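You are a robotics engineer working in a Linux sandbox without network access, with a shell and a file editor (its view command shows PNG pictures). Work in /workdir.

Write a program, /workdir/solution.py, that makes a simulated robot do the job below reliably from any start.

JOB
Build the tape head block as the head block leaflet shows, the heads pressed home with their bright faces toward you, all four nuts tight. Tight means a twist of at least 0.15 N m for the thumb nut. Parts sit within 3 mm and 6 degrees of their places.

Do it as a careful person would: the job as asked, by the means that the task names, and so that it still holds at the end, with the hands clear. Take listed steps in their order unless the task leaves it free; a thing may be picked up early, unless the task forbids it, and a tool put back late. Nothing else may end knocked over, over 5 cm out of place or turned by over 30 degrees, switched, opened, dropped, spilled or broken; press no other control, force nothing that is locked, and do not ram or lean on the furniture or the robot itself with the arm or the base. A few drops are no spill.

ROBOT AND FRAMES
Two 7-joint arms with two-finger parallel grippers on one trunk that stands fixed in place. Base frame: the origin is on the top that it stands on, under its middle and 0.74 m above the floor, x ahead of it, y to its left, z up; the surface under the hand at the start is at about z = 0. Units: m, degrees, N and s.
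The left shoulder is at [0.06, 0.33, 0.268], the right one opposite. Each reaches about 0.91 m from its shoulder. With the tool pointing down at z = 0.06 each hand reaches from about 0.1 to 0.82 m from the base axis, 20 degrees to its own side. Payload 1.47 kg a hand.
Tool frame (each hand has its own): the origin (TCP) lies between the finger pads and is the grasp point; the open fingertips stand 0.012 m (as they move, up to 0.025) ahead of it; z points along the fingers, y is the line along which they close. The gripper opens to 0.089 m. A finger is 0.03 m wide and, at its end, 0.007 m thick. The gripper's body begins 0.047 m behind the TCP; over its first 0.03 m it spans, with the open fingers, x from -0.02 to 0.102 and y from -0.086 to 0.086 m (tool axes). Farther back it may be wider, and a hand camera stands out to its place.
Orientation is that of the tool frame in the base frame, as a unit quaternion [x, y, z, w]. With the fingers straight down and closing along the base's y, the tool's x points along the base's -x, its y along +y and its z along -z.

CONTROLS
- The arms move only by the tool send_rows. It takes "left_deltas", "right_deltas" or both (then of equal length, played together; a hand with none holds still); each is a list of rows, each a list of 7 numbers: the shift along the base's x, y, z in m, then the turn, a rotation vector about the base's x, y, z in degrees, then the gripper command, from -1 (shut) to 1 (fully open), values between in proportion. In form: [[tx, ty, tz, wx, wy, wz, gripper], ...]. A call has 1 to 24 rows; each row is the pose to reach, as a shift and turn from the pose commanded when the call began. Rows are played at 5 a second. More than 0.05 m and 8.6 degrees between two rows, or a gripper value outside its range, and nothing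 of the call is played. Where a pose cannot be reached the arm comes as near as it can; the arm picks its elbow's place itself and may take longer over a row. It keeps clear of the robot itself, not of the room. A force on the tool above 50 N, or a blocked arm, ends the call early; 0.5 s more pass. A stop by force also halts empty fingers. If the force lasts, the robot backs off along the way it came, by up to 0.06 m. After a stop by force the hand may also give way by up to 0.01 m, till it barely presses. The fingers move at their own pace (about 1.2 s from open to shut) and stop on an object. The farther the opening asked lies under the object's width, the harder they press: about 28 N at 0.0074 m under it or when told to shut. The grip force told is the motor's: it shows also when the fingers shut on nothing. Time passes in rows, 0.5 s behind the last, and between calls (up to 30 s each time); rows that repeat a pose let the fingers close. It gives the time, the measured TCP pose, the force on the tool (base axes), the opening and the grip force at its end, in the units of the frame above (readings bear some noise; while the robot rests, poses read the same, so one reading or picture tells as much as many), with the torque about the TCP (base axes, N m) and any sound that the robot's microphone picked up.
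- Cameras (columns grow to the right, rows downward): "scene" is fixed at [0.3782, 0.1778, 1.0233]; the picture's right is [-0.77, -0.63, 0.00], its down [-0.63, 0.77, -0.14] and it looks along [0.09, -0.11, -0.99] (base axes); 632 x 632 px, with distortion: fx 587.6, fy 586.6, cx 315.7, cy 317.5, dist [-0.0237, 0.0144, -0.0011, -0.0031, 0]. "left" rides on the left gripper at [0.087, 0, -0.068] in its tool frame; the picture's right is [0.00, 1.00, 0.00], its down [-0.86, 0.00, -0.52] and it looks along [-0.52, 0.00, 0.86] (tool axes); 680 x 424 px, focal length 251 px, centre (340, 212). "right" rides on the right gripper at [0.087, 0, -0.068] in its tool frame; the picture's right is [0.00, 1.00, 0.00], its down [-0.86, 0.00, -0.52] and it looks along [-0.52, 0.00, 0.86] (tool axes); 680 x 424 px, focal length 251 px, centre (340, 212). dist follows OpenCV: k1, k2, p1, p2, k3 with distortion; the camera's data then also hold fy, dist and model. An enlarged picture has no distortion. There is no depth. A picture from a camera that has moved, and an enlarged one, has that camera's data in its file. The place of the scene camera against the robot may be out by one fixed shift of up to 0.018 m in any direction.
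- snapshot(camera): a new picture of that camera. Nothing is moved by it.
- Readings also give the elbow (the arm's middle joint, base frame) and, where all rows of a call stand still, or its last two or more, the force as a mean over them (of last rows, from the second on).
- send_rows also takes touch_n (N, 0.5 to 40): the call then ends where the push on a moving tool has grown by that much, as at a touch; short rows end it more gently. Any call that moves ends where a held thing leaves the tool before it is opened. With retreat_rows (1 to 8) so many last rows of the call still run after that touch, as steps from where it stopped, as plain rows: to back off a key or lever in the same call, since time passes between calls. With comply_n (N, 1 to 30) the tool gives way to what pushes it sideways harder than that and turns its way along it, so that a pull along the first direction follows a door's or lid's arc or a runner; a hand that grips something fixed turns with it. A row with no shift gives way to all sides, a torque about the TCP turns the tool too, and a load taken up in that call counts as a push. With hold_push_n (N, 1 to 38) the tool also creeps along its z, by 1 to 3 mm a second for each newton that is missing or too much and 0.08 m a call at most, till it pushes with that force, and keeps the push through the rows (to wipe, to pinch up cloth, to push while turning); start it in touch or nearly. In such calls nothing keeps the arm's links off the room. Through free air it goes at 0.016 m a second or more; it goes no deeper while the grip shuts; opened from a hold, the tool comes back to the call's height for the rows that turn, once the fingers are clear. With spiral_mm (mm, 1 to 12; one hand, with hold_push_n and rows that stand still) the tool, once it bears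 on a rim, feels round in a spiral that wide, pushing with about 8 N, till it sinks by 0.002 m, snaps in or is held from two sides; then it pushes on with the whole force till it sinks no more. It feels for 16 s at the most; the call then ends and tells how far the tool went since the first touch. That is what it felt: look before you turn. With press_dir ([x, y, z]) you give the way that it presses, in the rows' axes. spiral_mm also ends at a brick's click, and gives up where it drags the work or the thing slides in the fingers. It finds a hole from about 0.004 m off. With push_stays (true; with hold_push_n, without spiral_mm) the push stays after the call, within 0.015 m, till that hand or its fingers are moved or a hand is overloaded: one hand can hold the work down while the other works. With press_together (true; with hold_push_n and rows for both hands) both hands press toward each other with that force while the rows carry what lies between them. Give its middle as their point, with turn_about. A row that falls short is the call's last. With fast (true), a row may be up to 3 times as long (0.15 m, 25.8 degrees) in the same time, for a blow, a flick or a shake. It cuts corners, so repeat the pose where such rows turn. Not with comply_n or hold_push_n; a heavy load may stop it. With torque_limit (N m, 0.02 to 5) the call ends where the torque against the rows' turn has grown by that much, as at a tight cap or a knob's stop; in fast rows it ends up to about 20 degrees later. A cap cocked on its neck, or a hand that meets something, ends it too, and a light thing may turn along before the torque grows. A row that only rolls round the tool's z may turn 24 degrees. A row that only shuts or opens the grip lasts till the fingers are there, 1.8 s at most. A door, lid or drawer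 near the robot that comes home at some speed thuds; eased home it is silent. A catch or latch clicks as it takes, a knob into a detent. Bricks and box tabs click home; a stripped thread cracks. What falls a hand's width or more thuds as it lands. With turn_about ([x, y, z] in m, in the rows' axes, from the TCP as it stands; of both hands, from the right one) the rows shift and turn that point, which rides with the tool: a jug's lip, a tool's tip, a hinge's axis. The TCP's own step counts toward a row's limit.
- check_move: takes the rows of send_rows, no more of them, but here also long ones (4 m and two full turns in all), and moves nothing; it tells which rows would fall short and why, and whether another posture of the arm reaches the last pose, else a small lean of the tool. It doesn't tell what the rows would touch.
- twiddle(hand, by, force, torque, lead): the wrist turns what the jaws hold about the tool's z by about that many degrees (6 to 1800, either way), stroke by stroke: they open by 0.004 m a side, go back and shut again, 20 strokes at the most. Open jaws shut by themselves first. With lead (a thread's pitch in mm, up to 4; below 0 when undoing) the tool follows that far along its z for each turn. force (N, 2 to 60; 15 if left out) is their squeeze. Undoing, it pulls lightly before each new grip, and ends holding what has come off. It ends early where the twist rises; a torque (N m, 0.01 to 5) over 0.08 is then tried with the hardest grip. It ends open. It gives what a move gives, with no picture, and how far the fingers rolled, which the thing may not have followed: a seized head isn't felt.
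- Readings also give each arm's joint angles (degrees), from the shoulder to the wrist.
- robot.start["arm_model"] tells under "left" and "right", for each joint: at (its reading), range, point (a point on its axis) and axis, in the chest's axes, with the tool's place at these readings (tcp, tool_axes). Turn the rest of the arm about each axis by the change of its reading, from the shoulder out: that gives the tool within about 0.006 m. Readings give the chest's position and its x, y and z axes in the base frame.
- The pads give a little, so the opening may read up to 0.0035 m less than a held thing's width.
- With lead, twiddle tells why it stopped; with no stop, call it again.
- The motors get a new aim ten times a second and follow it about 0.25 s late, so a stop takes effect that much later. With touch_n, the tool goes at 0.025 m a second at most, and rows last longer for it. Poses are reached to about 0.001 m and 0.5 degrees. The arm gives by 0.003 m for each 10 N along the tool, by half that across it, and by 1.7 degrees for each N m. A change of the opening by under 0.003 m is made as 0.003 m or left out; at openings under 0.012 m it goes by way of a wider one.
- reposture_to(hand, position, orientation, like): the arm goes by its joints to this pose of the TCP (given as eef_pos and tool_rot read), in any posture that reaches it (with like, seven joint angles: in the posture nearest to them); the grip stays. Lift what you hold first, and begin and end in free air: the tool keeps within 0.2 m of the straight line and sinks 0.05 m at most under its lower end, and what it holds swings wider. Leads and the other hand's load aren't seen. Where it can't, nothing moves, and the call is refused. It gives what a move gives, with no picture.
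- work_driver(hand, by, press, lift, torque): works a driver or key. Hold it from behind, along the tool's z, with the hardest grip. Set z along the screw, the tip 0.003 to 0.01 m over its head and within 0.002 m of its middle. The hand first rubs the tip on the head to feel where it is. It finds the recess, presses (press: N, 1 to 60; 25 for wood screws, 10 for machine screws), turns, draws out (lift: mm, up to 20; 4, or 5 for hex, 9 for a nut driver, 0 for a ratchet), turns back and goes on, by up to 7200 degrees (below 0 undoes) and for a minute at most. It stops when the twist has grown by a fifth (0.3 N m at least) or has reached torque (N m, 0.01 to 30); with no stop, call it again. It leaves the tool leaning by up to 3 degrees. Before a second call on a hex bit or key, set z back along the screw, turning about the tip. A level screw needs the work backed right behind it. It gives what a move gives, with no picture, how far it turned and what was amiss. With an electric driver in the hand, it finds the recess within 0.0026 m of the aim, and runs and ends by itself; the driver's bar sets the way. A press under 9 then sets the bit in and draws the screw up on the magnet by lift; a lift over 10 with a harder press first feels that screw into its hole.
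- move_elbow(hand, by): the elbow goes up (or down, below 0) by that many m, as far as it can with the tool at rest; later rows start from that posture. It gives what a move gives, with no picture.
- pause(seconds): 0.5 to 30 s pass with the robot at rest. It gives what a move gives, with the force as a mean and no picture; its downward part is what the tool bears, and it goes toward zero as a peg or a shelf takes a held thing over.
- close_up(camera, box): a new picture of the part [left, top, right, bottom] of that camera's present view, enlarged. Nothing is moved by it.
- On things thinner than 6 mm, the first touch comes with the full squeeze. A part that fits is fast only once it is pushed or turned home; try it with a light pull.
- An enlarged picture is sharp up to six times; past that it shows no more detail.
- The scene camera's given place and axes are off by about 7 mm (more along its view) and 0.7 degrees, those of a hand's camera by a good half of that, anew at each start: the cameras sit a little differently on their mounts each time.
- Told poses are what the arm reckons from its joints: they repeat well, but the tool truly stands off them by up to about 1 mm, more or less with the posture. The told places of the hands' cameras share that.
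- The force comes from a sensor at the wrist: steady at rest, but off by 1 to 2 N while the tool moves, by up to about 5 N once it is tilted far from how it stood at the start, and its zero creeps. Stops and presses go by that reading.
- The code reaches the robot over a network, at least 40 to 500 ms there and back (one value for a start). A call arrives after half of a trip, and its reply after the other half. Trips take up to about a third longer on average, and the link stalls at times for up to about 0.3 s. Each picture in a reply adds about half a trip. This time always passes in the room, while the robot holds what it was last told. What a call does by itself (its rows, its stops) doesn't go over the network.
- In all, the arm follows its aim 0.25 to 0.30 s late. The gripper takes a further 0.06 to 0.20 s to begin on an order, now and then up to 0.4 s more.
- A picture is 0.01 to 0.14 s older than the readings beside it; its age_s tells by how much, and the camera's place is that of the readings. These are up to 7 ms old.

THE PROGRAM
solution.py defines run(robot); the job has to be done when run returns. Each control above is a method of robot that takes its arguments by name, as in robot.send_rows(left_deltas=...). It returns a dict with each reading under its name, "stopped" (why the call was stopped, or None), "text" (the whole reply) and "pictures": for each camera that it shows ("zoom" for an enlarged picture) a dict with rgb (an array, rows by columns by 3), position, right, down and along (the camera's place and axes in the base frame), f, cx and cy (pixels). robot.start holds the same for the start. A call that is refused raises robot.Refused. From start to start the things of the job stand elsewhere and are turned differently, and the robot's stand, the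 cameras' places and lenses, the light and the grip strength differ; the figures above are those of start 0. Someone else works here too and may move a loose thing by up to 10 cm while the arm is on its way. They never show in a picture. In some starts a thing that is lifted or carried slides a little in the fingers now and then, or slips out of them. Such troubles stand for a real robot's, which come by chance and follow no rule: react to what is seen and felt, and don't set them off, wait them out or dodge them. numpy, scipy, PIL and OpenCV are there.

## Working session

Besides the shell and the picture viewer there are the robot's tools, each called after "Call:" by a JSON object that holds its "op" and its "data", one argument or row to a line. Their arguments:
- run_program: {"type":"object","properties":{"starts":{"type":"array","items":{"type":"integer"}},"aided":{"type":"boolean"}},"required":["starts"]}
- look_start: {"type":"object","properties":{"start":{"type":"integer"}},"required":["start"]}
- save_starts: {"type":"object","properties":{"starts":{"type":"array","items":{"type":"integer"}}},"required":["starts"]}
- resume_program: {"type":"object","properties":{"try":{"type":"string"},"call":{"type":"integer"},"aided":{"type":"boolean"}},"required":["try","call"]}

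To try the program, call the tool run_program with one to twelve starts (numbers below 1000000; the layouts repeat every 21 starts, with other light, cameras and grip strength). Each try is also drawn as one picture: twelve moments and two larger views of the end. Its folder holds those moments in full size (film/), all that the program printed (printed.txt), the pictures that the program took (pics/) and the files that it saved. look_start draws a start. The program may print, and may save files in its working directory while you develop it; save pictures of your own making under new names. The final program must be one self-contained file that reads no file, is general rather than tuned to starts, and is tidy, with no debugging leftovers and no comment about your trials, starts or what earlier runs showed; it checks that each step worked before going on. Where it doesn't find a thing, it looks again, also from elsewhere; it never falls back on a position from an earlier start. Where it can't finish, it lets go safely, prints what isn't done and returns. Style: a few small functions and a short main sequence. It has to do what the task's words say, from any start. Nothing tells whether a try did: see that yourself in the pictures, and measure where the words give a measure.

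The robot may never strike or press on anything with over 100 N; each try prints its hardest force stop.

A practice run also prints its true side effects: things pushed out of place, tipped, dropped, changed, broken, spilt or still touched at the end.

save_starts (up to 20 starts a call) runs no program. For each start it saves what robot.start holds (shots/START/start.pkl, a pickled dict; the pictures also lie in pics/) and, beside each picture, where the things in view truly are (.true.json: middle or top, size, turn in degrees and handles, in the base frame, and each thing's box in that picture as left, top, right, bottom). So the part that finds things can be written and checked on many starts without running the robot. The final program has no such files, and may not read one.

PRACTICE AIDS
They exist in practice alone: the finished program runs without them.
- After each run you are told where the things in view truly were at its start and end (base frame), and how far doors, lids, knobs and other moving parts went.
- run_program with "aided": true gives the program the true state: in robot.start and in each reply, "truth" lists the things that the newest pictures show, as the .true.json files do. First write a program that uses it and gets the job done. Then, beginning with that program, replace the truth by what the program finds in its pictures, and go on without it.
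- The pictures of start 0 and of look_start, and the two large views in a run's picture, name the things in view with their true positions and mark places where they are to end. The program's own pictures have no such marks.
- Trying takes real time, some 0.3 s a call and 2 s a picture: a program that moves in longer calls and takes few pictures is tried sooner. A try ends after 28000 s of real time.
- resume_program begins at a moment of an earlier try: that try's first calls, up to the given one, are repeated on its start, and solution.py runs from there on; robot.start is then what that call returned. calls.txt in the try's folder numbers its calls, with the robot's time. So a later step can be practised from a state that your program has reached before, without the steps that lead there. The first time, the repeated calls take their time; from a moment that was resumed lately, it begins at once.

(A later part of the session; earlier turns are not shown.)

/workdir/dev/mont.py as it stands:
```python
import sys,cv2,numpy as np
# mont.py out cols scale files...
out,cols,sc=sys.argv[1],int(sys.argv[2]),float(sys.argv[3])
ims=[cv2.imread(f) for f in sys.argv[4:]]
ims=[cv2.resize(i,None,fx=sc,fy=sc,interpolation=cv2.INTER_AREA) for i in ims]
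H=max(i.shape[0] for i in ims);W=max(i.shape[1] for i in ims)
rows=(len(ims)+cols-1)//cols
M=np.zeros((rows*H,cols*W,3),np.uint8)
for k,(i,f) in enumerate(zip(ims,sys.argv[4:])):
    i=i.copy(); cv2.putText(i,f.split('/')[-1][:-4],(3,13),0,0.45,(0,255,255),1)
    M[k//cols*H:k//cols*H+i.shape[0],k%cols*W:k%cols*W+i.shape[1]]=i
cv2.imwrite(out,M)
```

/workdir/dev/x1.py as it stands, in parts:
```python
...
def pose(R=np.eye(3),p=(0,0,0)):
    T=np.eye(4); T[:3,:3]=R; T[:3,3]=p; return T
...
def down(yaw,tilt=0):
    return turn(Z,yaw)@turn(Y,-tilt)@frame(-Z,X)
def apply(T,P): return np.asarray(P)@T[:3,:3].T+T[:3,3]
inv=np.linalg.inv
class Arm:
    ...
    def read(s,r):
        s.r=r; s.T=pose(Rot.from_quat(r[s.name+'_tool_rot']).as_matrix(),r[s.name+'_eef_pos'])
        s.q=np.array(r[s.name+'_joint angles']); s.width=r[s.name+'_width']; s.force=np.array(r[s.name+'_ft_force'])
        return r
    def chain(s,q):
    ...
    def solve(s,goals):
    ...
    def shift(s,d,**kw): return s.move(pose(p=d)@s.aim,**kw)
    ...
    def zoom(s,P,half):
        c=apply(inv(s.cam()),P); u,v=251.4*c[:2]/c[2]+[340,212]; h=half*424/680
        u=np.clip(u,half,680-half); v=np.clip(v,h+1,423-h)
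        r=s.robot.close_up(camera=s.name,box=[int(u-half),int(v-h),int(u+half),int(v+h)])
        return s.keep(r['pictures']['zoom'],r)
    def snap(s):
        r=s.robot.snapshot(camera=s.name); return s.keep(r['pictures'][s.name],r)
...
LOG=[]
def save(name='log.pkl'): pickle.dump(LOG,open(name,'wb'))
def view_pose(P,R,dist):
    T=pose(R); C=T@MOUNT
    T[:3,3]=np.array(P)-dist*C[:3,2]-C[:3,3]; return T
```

Call:
{"op": "run_program", "data": {
  "starts": [1],
  "aided": true
}}

```text
start 1: the program crashed; ended at 36 s after 34 calls; force stops 0; side effects: none; picture: runs/008_start1/film.png
truly, at the start (base frame, m): hum shield middle [0.103, 0.01, 0.024], turned 62.0 degrees; tape guide middle [0.538, -0.221, 0.009], turned 0.0 degrees; nylon collar middle [0.534, 0.089, 0.01], turned -170.0 degrees; tape guide middle [0.276, -0.107, 0.026], turned -88.0 degrees; nylon collar middle [0.247, -0.042, 0.016], turned -130.0 degrees; idler roller middle [0.761, -0.148, 0.018], turned 151.0 degrees; pinch roller middle [0.205, 0.045, 0.018], turned 180.0 degrees; head cover middle [0.465, -0.125, 0.027], turned 180.0 degrees; erase head middle [0.696, 0.028, 0.023], turned 0.0 degrees; record head middle [0.799, 0.072, 0.021], turned -96.0 degrees; play head middle [0.796, 0.013, 0.021], turned -74.0 degrees; thumb nut middle [0.687, -0.124, 0.017], turned -160.0 degrees; thumb nut middle [0.203, -0.13, 0.017], turned 16.0 degrees; thumb nut middle [0.636, -0.125, 0.017], turned -156.0 degrees; thumb nut middle [0.317, -0.129, 0.017], turned -133.0 degrees; head block leaflet middle [0.53, -0.338, 0.133], turned -180.0 degrees
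truly, at the end (base frame, m): hum shield middle [0.103, 0.01, 0.024], turned 62.0 degrees; tape guide middle [0.538, -0.221, 0.009], turned 0.0 degrees; nylon collar middle [0.534, 0.089, 0.01], turned -170.0 degrees; tape guide middle [0.276, -0.107, 0.026], turned -88.0 degrees; nylon collar middle [0.247, -0.042, 0.016], turned -130.0 degrees; idler roller middle [0.761, -0.148, 0.018], turned 151.0 degrees; pinch roller middle [0.205, 0.045, 0.018], turned 180.0 degrees; head cover middle [0.465, -0.125, 0.027], turned 180.0 degrees; erase head middle [0.696, 0.028, 0.023], turned 0.0 degrees; record head middle [0.799, 0.072, 0.021], turned -96.0 degrees; play head middle [0.796, 0.013, 0.021], turned -74.0 degrees; thumb nut middle [0.687, -0.124, 0.017], turned -160.0 degrees; thumb nut middle [0.203, -0.13, 0.017], turned 16.0 degrees; thumb nut middle [0.636, -0.125, 0.017], turned -156.0 degrees; thumb nut middle [0.317, -0.129, 0.017], turned -133.0 degrees; head block plate middle [0.465, -0.005, 0.045], turned 180.0 degrees
3] 13.9 None
jump [ 42.  13.   0. 109. -12.  58.  93.] [0.] [ 44.1  13.   -2.8 109.2 -11.   57.6  92.5] [ 0.0001 -0.0002  0.0001] 15.8 None
jump [ 37.  11.   0. 115.  -0.  54. 127.] [0.] [ 37.3  11.1  -0.6 115.1  -0.1  53.9 126.8] [ 0.0001  0.0007 -0.0003] 17.9 None
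jump [ 51.  38.   0.  72. -18.  94. 144.] [0.] [ 51.8  37.9  -1.7  72.1 -17.4  93.7 143. ] [0.     0.0001 0.0003] 20.4 None
jump [ 44.  13.   0. 110.  -0.  57. -91.] [0.] [ 39.8  12.9   4.8 109.8  -1.5  57.3 -89.6] [-0.0005  0.0002  0.0005] 26.4 None
jump [  46.    3.    0.  115.   -0.   62. -124.] [0.] [  37.5    3.4    8.5  114.6   -0.7   62.2 -123.9] [-0.0005 -0.0005  0.0002] 28.5 None
clock: 28.5
left_eef_pos: [0.3969, -0.0174, 0.2187]
left_tool_rot: [-0.084, 0.996, 0.001, 0.0]
left_ft_force: [0.2, -0.4, -0.3]
left_torque: [0.07, 0.02, 0.0]
left_width: 0.0888
left_grasp_force: 0.0
left_joint angles: [37.5, 3.4, 8.5, 114.6, -0.7, 62.2, -123.9]
left_elbow: [0.1098, 0.282, 0.5572]
right_eef_pos: [0.2501, -0.36, 0.42]
right_tool_rot: [1.0, 0.0, 0.001, -0.001]
right_ft_force: [0.4, -0.1, 0.1]
right_torque: [0.01, 0.06, -0.01]
right_width: 0.0888
right_grasp_force: 0.0
right_joint angles: [-8.2, -50.1, -0.4, 123.8, -0.2, 106.2, -8.5]
right_elbow: [-0.1289, -0.3029, 0.496]
chest position: [0.0, 0.0001, 0.2682]
chest axes: [[1.0, 0.0, 0.0], [0.0, 1.0, 0.0], [0.0, 0.0, 1.0]]
jump [ 80. -17.   0. 153.  -0.  45.  40.] [0.] [ 77.7 -17.    2.9 152.3   1.2  44.8  39.7] [-0.0006 -0.0003  0.    ] 33.2 None
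jump [ 79. -20.   0. 155.  -0.  45.  99.] [0.] [ 76.4 -20.7   3.1 155.6   1.5  45.   98.4] [-0.0002  0.0004 -0.0001] 35.5 None
Traceback (most recent call last):
  File "solution.py", line 105, in run
    L.jump(T); L.zoom(c,57 if t['name']!='head cover' else 150)
    ~~~~~~^^^
  File "solution.py", line 55, in jump
    r=s.read(s.robot.reposture_to(hand=s.name,position=T[:3,3],orientation=Rot.from_matrix(T[:3,:3]).as_quat(),like=q[0]))
             ~~~~~~~~~~~~~~~~~~~~^^^^^^^^^^^^^^^^^^^^^^^^^^^^^^^^^^^^^^^^^^^^^^^^^^^^^^^^^^^^^^^^^^^^^^^^^^^^^^^^^^^^^^^^
Refused: it found no way there; nothing moved
```

```bash
cd /workdir; d=$(ls -d runs/* | tail -1); grep -v "^right_\|^left_\|^chest" $d/printed.txt | cut -c1-200|tail -32; python3 dev/mont.py /tmp/a.png 3 0.7 $(ls $d/pics/*zoom.png | tail -n +10)
```

```text
jump [ -9. -50.   0. 124.   0. 106.  -9.] [0.] [ -8.3 -50.1  -0.3 123.9  -0.2 106.2  -8.4] [ 0.     -0.0001 -0.0001] 4.4 None
jump [ 43.  19.   0. 102.  -0.  60. -47.] [0.] [ 41.7  18.6   1.5 101.8  -0.5  59.5 -46.6] [-0.0001 -0.0004 -0.0002] 7.1 None
jump [ 39.   0.   0. 132.   4.  28.  -9.] [0.] [ 41.4   0.4  -2.4 131.8   4.5  27.9  -9.3] [0.0001 0.0005 0.0003] 9.3 None
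jump [ 37.  20.   0. 100.  -0.  60.  37.] [0.] [ 37.7  19.6  -1.1 100.5   0.7  60.   36.3] [-0.0002  0.0004 -0.0004] 11.7 None
jump [ 49.  -6.   0. 131. -36.  40.  74.] [0.] [ 48.9  -5.9  -0.1 131.1 -35.9  39.6  73.8] [-0.0005  0.0004  0.0003] 13.9 None
jump [ 42.  13.   0. 109. -12.  58.  93.] [0.] [ 44.1  13.   -2.8 109.2 -11.   57.6  92.5] [ 0.0001 -0.0002  0.0001] 15.8 None
jump [ 37.  11.   0. 115.  -0.  54. 127.] [0.] [ 37.3  11.1  -0.6 115.1  -0.1  53.9 126.8] [ 0.0001  0.0007 -0.0003] 17.9 None
jump [ 51.  38.   0.  72. -18.  94. 144.] [0.] [ 51.8  37.9  -1.7  72.1 -17.4  93.7 143. ] [0.     0.0001 0.0003] 20.4 None
jump [ 44.  13.   0. 110.  -0.  57. -91.] [0.] [ 39.8  12.9   4.8 109.8  -1.5  57.3 -89.6] [-0.0005  0.0002  0.0005] 26.4 None
jump [  46.    3.    0.  115.   -0.   62. -124.] [0.] [  37.5    3.4    8.5  114.6   -0.7   62.2 -123.9] [-0.0005 -0.0005  0.0002] 28.5 None
clock: 28.5
jump [ 80. -17.   0. 153.  -0.  45.  40.] [0.] [ 77.7 -17.    2.9 152.3   1.2  44.8  39.7] [-0.0006 -0.0003  0.    ] 33.2 None
jump [ 79. -20.   0. 155.  -0.  45.  99.] [0.] [ 76.4 -20.7   3.1 155.6   1.5  45.   98.4] [-0.0002  0.0004 -0.0001] 35.5 None
Traceback (most recent call last):
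  File "solution.py", line 105, in run
    L.jump(T); L.zoom(c,57 if t['name']!='head cover' else 150)
    ~~~~~~^^^
  File "solution.py", line 55, in jump
    r=s.read(s.robot.reposture_to(hand=s.name,position=T[:3,3],orientation=Rot.from_matrix(T[:3,:3]).as_quat(),like=q[0]))
             ~~~~~~~~~~~~~~~~~~~~^^^^^^^^^^^^^^^^^^^^^^^^^^^^^^^^^^^^^^^^^^^^^^^^^^^^^^^^^^^^^^^^^^^^^^^^^^^^^^^^^^^^^^^^
Refused: it found no way there; nothing moved
```

View /tmp/a.png

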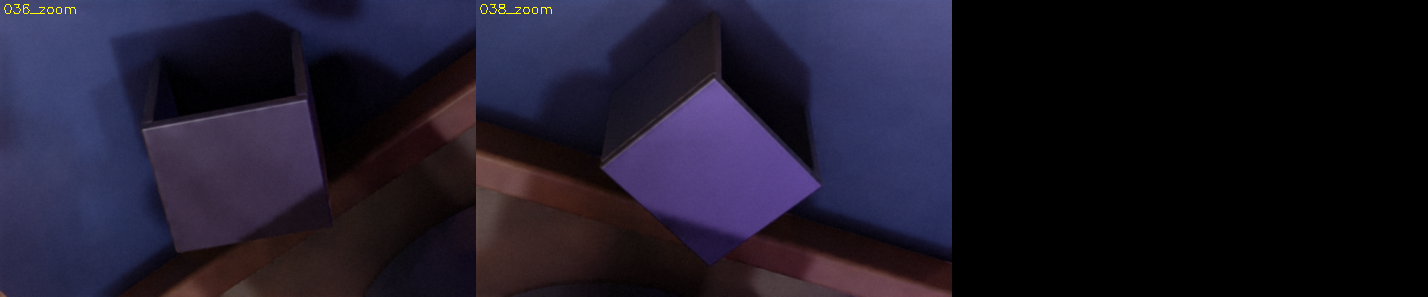

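```bash
cd /workdir/dev && cat >> x1.py <<'E'
def play(s,path,**kw):
    path=list(path)
    while path:
        part,path=path[:20],path[20:]
        rows=[[*(T[:3,3]-s.aim[:3,3]),*Rot.from_matrix(T[:3,:3]@s.aim[:3,:3].T).as_rotvec(degrees=True),s.grip] for T in part]
        r=s.read(s.robot.send_rows(**{s.name+'_deltas':np.array(rows)},**kw))
        if r['stopped']:
            print('STOP',r['stopped']); s.aim=s.T.copy(); return r
        s.aim=part[-1].copy()
    return r
def travel(s,T):
    q,e=s.solve([T]); q=q[0]
    for n in range(2,200):
        t=np.linspace(0,1,n)[:,None]
        P=s.chain(s.q+(q-s.q)*t)[0]
        P[:,:3,3]=s.aim[:3,3]+(T[:3,3]-s.aim[:3,3])*t
        P[0]=s.aim; P[-1]=T
        if np.linalg.norm(np.diff(P[:,:3,3],axis=0),axis=1).max()<0.045 and np.degrees((Rot.from_matrix(P[1:,:3,:3])*Rot.from_matrix(P[:-1,:3,:3]).inv()).magnitude()).max()<8: break
    r=s.play(P[1:])
    print('travel',q.round(0),e.round(4),s.q,(s.T-T)[:3,3],r['clock'],r['stopped'])
    if np.linalg.norm((s.T-T)[:3,3])>0.003: print(r['text']); s.aim=s.T.copy()
    return r
Arm.play=play; Arm.travel=travel
E
cat x1.py > ../solution.py; cat >> ../solution.py <<'E'
def run(robot):
    L=Arm(robot,'left'); Rr=Arm(robot,'right')
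    try:
        L.travel(pose(down(0),[0.45,0.25,0.25]))
        Rr.shift([0,0,0.42-Rr.T[2,3]])
        Rr.travel(pose(down(90,55),[0.45,-0.02,0.30]))
        for yaw,g in ((0,1),(0,-1),(0,-0.5),(-90,-0.5),(-90,1),(-90,0),(-90,-1)):
            L.grip=g
            L.travel(pose(down(yaw),[0.45,0.25,0.25])); L.shift([0,0,0],hold=6)
            print(L.width)
            if g==1: Rr.snap(); LOG[-1]['other']=(L.T.copy(),L.width)
            Rr.zoom([0.45,0.25,0.28],100); LOG[-1]['other']=(L.T.copy(),L.width)
            L.snap()
        L.grip=1
        Rr.travel(pose(down(0),[0.25,-0.36,0.42]))
        truth=robot.start['truth']
        L.travel(pose(down(0),[0.45,0.1,0.15]))
        for t in truth:
            c=np.array(t['centre'])
            if t['name'] in('tape guide','nylon collar','pinch roller','head cover','erase head','record head','play head','idler roller') or t['name']=='thumb nut' and c[0]<0.21:
                if c[0]>0.65: views=((-30,40),)
                elif c[1]<-0.2: views=((-60,30),)
                else: views=((-60,0),(60,0))
                for yaw,tilt in views:
                    T=view_pose(c,down(yaw,tilt),0.2)
                    T[2,3]=max(T[2,3],0.125)
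                    while L.solve([T])[1][0]>1e-4: T[:3,3]+=0.02*np.array([-0.9,0.4,0])
                    L.travel(T); L.zoom(c,57 if t['name']!='head cover' else 150)
        L.travel(pose(down(0),[0.4,0.2,0.2]))
    finally:
        save()
E
```

```text
(no output)
```

Call:
{"op": "run_program", "data": {
  "starts": [1],
  "aided": true
}}

```text
start 1: the program ran to its end; ended at 122 s after 72 calls; force stops 0; side effects: none; picture: runs/009_start1/film.png
truly, at the start (base frame, m): hum shield middle [0.103, 0.01, 0.024], turned 62.0 degrees; tape guide middle [0.538, -0.221, 0.009], turned 0.0 degrees; nylon collar middle [0.534, 0.089, 0.01], turned -170.0 degrees; tape guide middle [0.276, -0.107, 0.026], turned -88.0 degrees; nylon collar middle [0.247, -0.042, 0.016], turned -130.0 degrees; idler roller middle [0.761, -0.148, 0.018], turned 151.0 degrees; pinch roller middle [0.205, 0.045, 0.018], turned 180.0 degrees; head cover middle [0.465, -0.125, 0.027], turned 180.0 degrees; erase head middle [0.696, 0.028, 0.023], turned 0.0 degrees; record head middle [0.799, 0.072, 0.021], turned -96.0 degrees; play head middle [0.796, 0.013, 0.021], turned -74.0 degrees; thumb nut middle [0.687, -0.124, 0.017], turned -160.0 degrees; thumb nut middle [0.203, -0.13, 0.017], turned 16.0 degrees; thumb nut middle [0.636, -0.125, 0.017], turned -156.0 degrees; thumb nut middle [0.317, -0.129, 0.017], turned -133.0 degrees; head block leaflet middle [0.53, -0.338, 0.133], turned -180.0 degrees
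truly, at the end (base frame, m): hum shield middle [0.103, 0.01, 0.024], turned 62.0 degrees; tape guide middle [0.538, -0.221, 0.009], turned 0.0 degrees; nylon collar middle [0.534, 0.089, 0.01], turned -170.0 degrees; tape guide middle [0.276, -0.107, 0.026], turned -88.0 degrees; nylon collar middle [0.247, -0.042, 0.016], turned -130.0 degrees; idler roller middle [0.761, -0.148, 0.018], turned 151.0 degrees; pinch roller middle [0.205, 0.045, 0.018], turned 180.0 degrees; head cover middle [0.465, -0.125, 0.027], turned 180.0 degrees; erase head middle [0.696, 0.028, 0.023], turned 0.0 degrees; record head middle [0.799, 0.072, 0.021], turned -96.0 degrees; play head middle [0.796, 0.013, 0.021], turned -74.0 degrees; thumb nut middle [0.687, -0.124, 0.017], turned -160.0 degrees; thumb nut middle [0.203, -0.13, 0.017], turned 16.0 degrees; thumb nut middle [0.636, -0.125, 0.017], turned -156.0 degrees; thumb nut middle [0.317, -0.129, 0.017], turned -133.0 degrees; head block plate middle [0.465, -0.005, 0.045], turned 180.0 degrees
 -4.3 106.7  -1. ] [-0.0002  0.0005  0.0007] 49.5 None
travel [ 31.   2.   0. 128.  -0.  50.  31.] [0.] [ 36.1   2.6  -5.5 127.4   0.1  50.2  30.9] [-0.0004 -0.0004  0.0003] 52.6 None
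travel [ 48.  34.   0. 100.  19.  18. -28.] [0.] [ 40.2  33.8   8.8 100.1   5.6  17.5 -18.6] [-0.001  -0.0005 -0.0005] 55.4 None
travel [ 28.  21.   0. 108.  -0.  52. -32.] [0.] [ 26.2  20.7   1.8 107.5  -0.5  51.7 -31.7] [-0.0002  0.      0.0003] 57.9 None
travel [ 25.  19.   0. 111.  -0.  51.  85.] [0.] [ 41.3  19.4 -17.6 110.7   7.5  51.1  80.2] [-0.0001  0.0003  0.0002] 62.2 None
travel [ 64.  13.   0. 118.  -0.  49.   4.] [0.] [ 54.   13.4  10.2 117.7  -3.3  49.1   5.9] [-0.0009 -0.0002 -0.0001] 66.5 None
travel [ 62.   9.   0. 124.  -0.  48. 122.] [0.] [ 61.6   8.8   0.5 123.6   0.   47.6 122.2] [-0.0005  0.0003 -0.0003] 70.7 None
travel [ 63.   2.   0. 134.  -0.  45.   3.] [0.] [ 54.4   1.5   8.8 133.5  -0.1  45.1   3.2] [-0.0005  0.0005 -0.0001] 75.1 None
travel [ 61.  -3.   0. 139.  -0.  44. 121.] [0.] [ 50.4  -3.2  11.  139.    0.7  44.1 121. ] [-0.0002  0.0005 -0.0002] 79.3 None
travel [ 34.  51.   0.  77. -12.  13.  15.] [0.] [ 30.3  51.    5.   75.8 -21.7  14.4  21.4] [0.0004 0.0006 0.0002] 83.4 None
travel [ 63. -17.   0. 153.  -0.  44.   3.] [0.] [ 36.1 -18.8  27.5 152.5  11.9  44.7  -5.9] [-0.0004  0.0003 -0.0002] 87.0 None
travel [ 60. -22.   0. 157.  -0.  45. 120.] [0.] [ 16.3 -30.2  45.4 155.8  27.9  50.1  99. ] [ 0.0004  0.0002 -0.0004] 91.2 None
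travel [ 49.  35.   0.  84.  -0.  61. -11.] [0.] [ 26.5  39.5  30.4  82.8 -21.2  63.6   0.8] [ 0.0005  0.0005 -0.0003] 96.2 None
travel [ 47.  31.   0.  91.  -0.  58. 107.] [0.] [ 40.4  31.5   8.1  90.4  -5.   58.6 110.3] [ 0.0003 -0.      0.0003] 100.4 None
travel [ 31.  28.   0. 113.  60.  -1. -59.] [0.] [ 13.6  27.2  10.9 119.3  -4.1  -5.8  -4.2] [-0.0001 -0.0001  0.0003] 105.1 None
travel [ 20.  39.   0.  95.  43.   9. -50.] [0.] [  1.6  40.3  18.4  97.9  -4.7   4.9 -13.5] [-0.0012 -0.0011 -0.0001] 107.6 None
travel [ 24.  42.   0.  91.  28.   8. -32.] [0.] [11.8 42.3 12.5 92.9 -5.   6.2 -7.2] [-0.0016 -0.0021  0.001 ] 109.2 None
travel [ 72.  13.   0. 119.  -0.  48.  12.] [0.] [ 41.5  14.9  32.2 118.8 -10.5  49.1  20. ] [0.0002 0.0002 0.0002] 113.7 None
travel [ 71.   8.   0. 125.  -0.  47. 131.] [0.] [ 51.7   8.5  20.  125.3  -4.1  46.8 134.3] [-0.0004 -0.0001  0.0001] 118.8 None
travel [ 21. -19.   0. 141.  -0.  58.  21.] [0.] [ 33.1 -18.9 -11.3 140.6  -4.2  58.1  24.9] [-0.0005 -0.0011 -0.0007] 122.3 None
```

```bash
cd /workdir; d=$(ls -d runs/* | tail -1); ls $d/pics/*.png | xargs -n1 basename | tr '\n' ' '; python3 dev/mont.py /tmp/a.png 3 0.7 $(ls $d/pics/*zoom.png | tail -n +8);  python3 dev/mont.py /tmp/b.png 3 0.7 $(ls $d/pics/*zoom.png | head -7) $(ls $d/pics/*right.png | tail -2)
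```

```text
000_left.png 000_right.png 000_scene.png 009_right.png 010_zoom.png 011_left.png 015_zoom.png 016_left.png 020_zoom.png 021_left.png 025_zoom.png 026_left.png 029_right.png 030_zoom.png 031_left.png 035_zoom.png 036_left.png 040_zoom.png 041_left.png 048_zoom.png 050_zoom.png 053_zoom.png 055_zoom.png 058_zoom.png 060_zoom.png 063_zoom.png 065_zoom.png 068_zoom.png 070_zoom.png 073_zoom.png 075_zoom.png 078_zoom.png 080_zoom.png 082_zoom.png 085_zoom.png 087_zoom.png 
```

View /tmp/a.png

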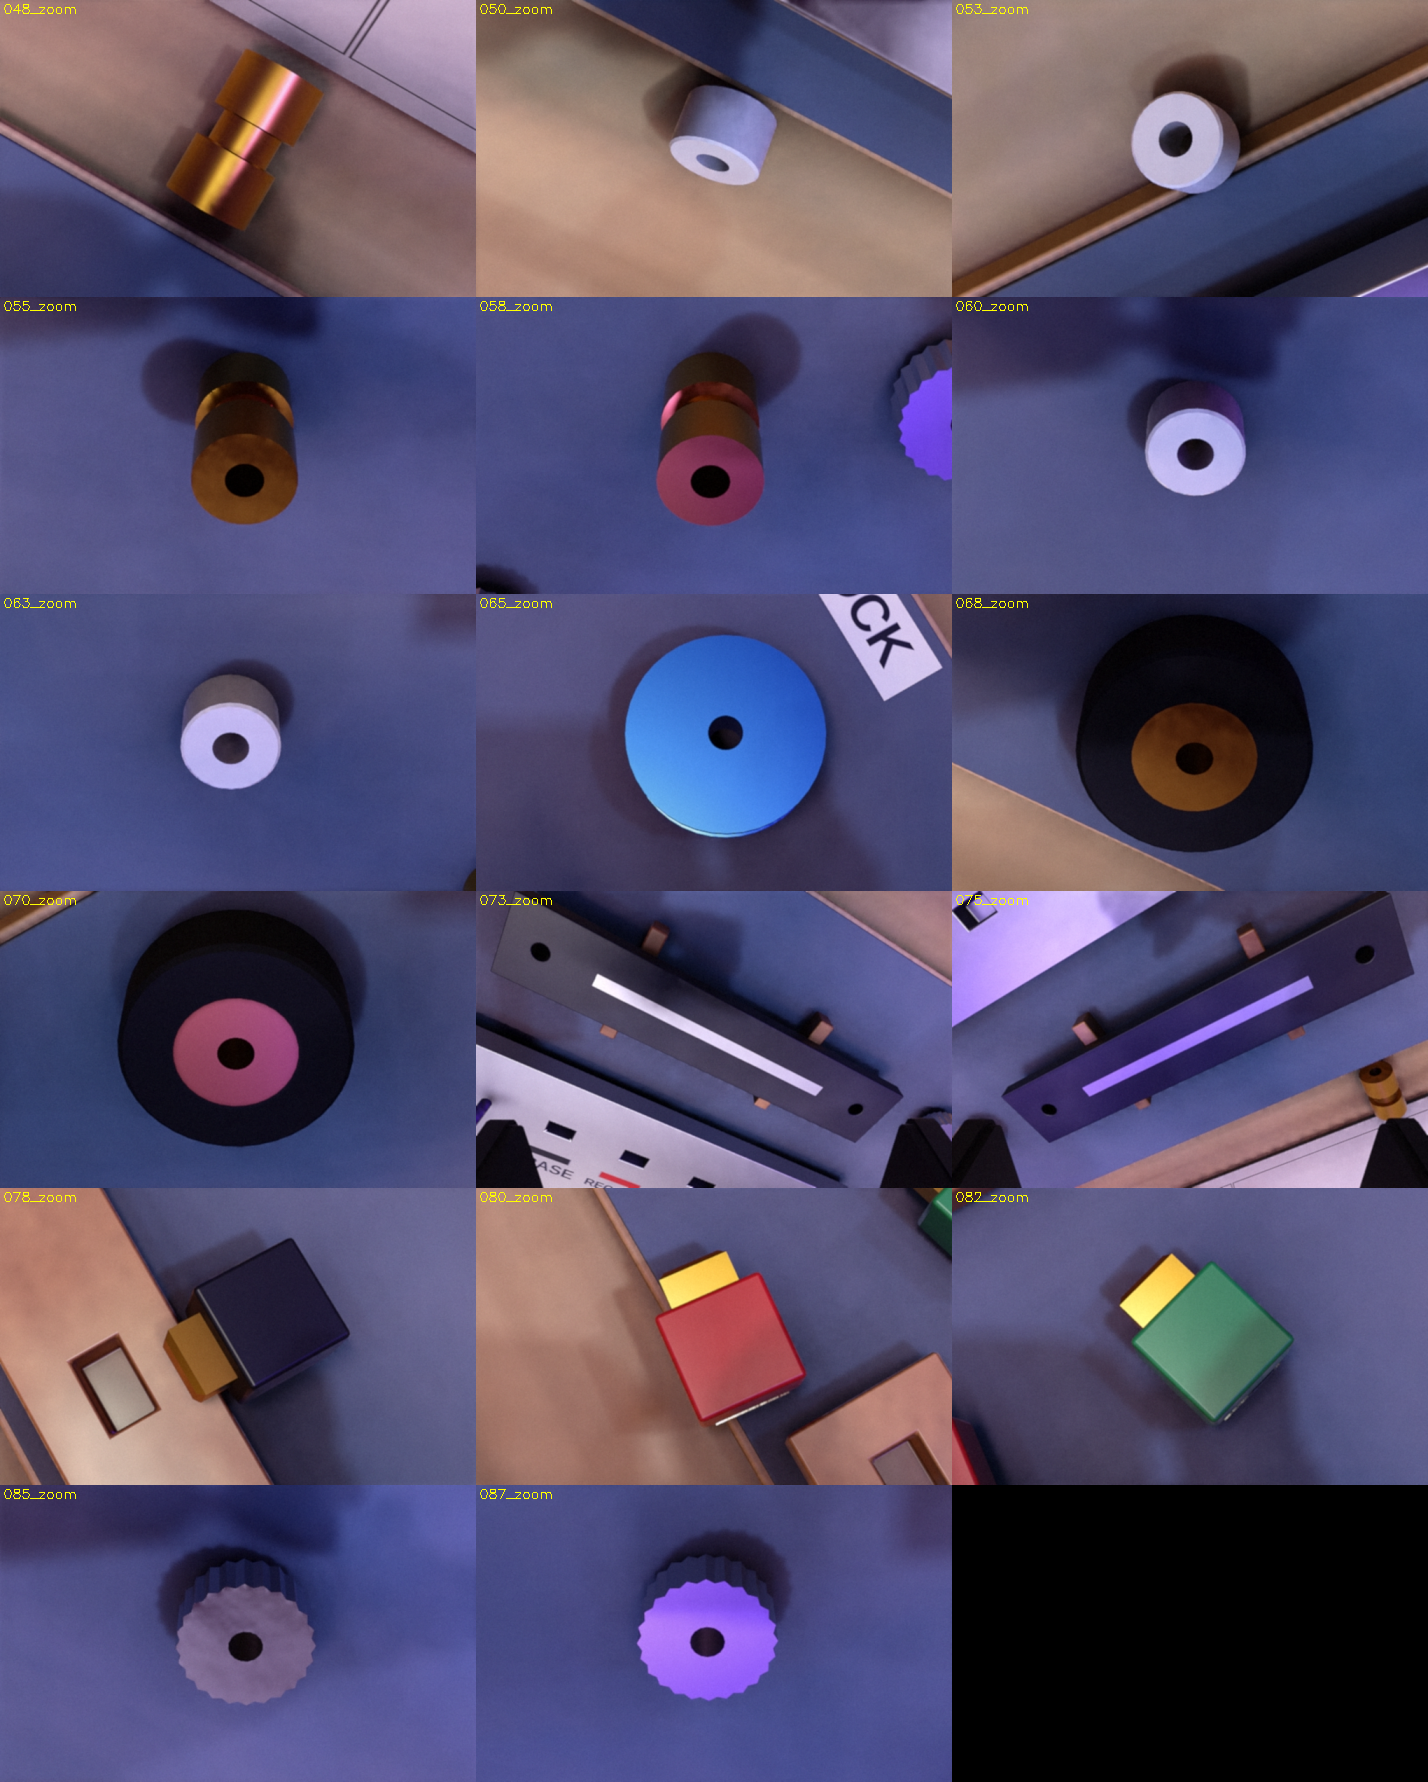

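View /tmp/b.png

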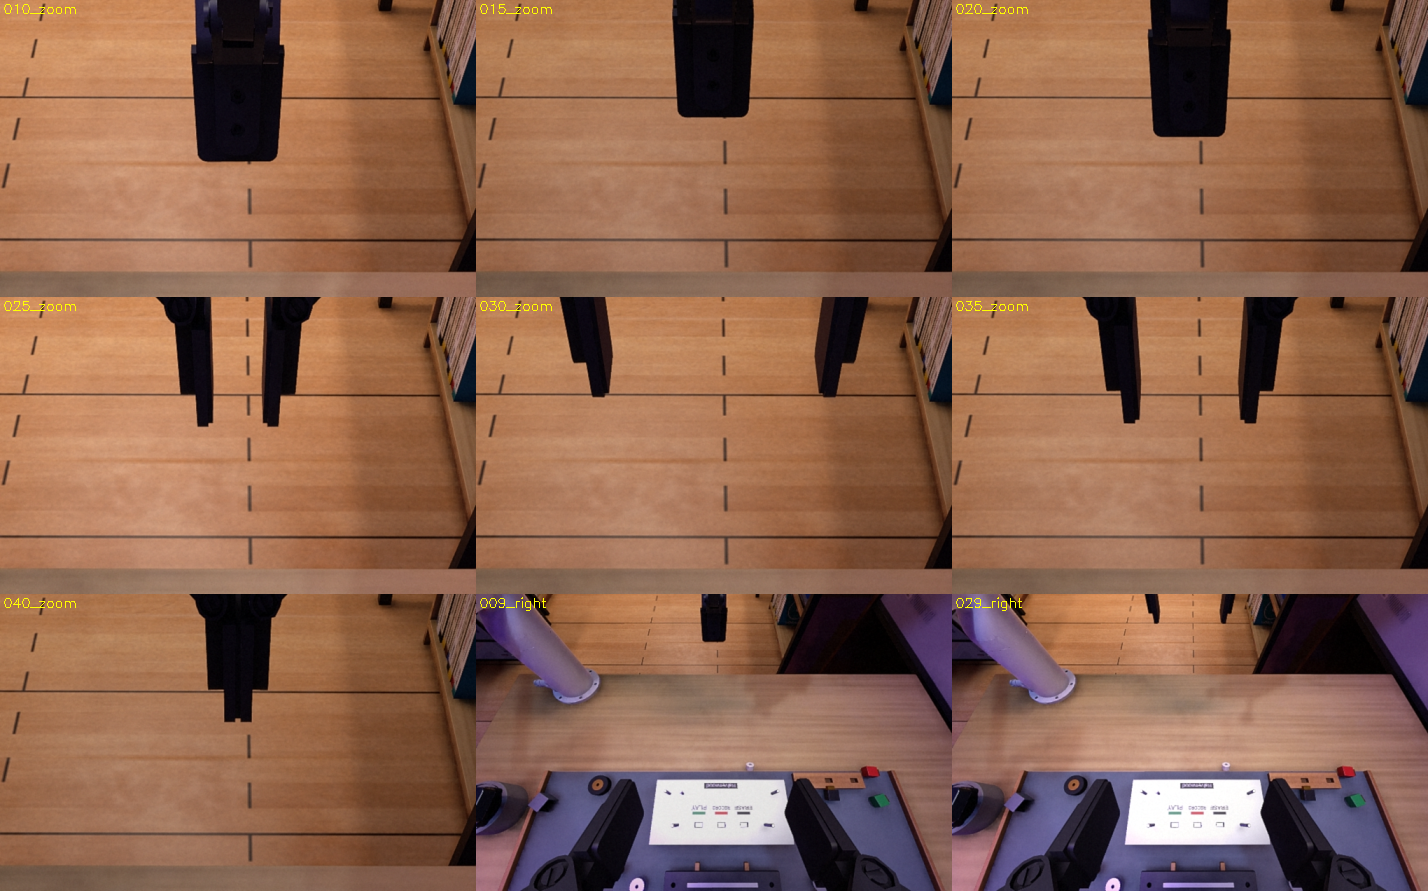

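```bash
cd /workdir/dev && cat > cal0.py <<'E'
from x1 import *
from scipy.optimize import least_squares
log=pickle.load(open('../runs/008_start1/log.pkl','rb'))[:18]
def camT(p): 
    return pose(Rot.from_matrix(np.column_stack([p['right'],p['down'],p['along']])).as_matrix(),p['position'])
def prj(C,p,P):
    c=apply(inv(C),P); return p['f']*c[...,:2]/c[...,2:]+[p['cx'],p['cy']]
print(np.mean([inv(l['T'])@camT(l['pic']) for l in log],0))
obs=[]
for l in log[1::2]:
    p=l['pic']; im=p['rgb'].astype(float); r,g,b=im.transpose(2,0,1); o=[]
    for m,P in (((r>1.6*g)&(r>1.25*b),[0.465,-0.01,0.03]),((g>1.25*r)&(g>0.85*b),[0.425,-0.01,0.03])):
        n,lab,st,ce=cv2.connectedComponentsWithStats(m.astype(np.uint8))
        e=prj(camT(p),p,np.array(P)); k=min([i for i in range(1,n) if st[i,4]>100],key=lambda i:np.linalg.norm(ce[i]-e))
        o.append(ce[k])
    obs.append((p,np.array(o))); print(p['f'],p['cx'],p['cy'],np.array(o).ravel())
def D(x): return pose(Rot.from_rotvec(x[3:6]).as_matrix(),x[:3])
def res(x):
    P=x[6:].reshape(2,3)
    return np.concatenate([(prj(camT(p)@D(x),p,P)-o).ravel() for p,o in obs]+[x[:3]/0.02,x[3:6]/0.02])
s=least_squares(res,[0]*6+[0.465,-0.01,0.03,0.425,-0.01,0.03]); print(s.x, res(s.x).round(1))
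np.save('d008.npy',s.x)
ims=[]
for i in (0,5):
    p=obs[i][0]; C=camT(p)@D(s.x)
    xs=0.465+0.15-np.arange(1500)*0.0002; ys=-0.005-0.07+np.arange(700)*0.0002
    G=np.stack([*np.meshgrid(xs,ys),np.full((700,1500),s.x[8])],-1); uv=prj(C,p,G).astype(np.float32)
    im=cv2.remap(p['rgb'][...,::-1],uv[...,0],uv[...,1],cv2.INTER_CUBIC)
    for k in range(0,1500,50): cv2.line(im,(k,0),(k,8),(0,255,255)); cv2.putText(im,str(k//5-150),(k-10,20),0,.35,(0,255,255))
    for k in range(0,700,50): cv2.line(im,(0,k),(8,k),(0,255,255)); cv2.putText(im,str(70-k//5),(10,k+3),0,.35,(0,255,255))
    ims.append(im)
cv2.imwrite('/tmp/a.png',np.vstack(ims))
E
python3 cal0.py
```

```text
[[-0.0008 -0.8557 -0.5174  0.0864]
 [ 1.     -0.0005 -0.0006  0.0003]
 [ 0.0003 -0.5174  0.8557 -0.0672]
 [ 0.      0.      0.      1.    ]]
502.8 342.0 212.0 [344.1099 195.9852 438.1104 195.9809]
502.8 342.0 212.0 [352.3136 199.8205 415.6496 262.6607]
502.8 342.0 214.0 [354.383  209.1229 353.619  282.2483]
502.8 342.0 214.0 [352.1942 212.0939 352.5    287.8757]
502.8 342.0 214.0 [349.6261 219.1704 287.2196 277.0742]
502.8 342.0 210.0 [339.3447 219.7462 239.     220.5   ]
502.8 340.0 214.0 [338.3906 223.     245.8341 223.0022]
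502.8 342.0 214.0 [333.2031 197.9978 403.8382 135.9145]
502.8 340.0 212.0 [328.4838 204.9091 341.5954 133.9595]
[-0.0009  0.0022  0.0103 -0.0003  0.0046  0.0066  0.4634 -0.0126  0.0286  0.4192 -0.0124  0.0288] [ 0.3  0.3  0.1  0.2 -0.3 -0.4  0.2 -0.2  0.1  0.7 -0.1  0.3  0.3 -0.8  0.3 -0.1 -0.4 -0.  -0.5  0.2 -0.1 -0.7  0.4 -0.7  0.   0.5 -0.   0.6 -0.1 -0.   0.
  0.1 -0.2  0.  -0.   0.1 -0.   0.1  0.5 -0.   0.2  0.3]
```

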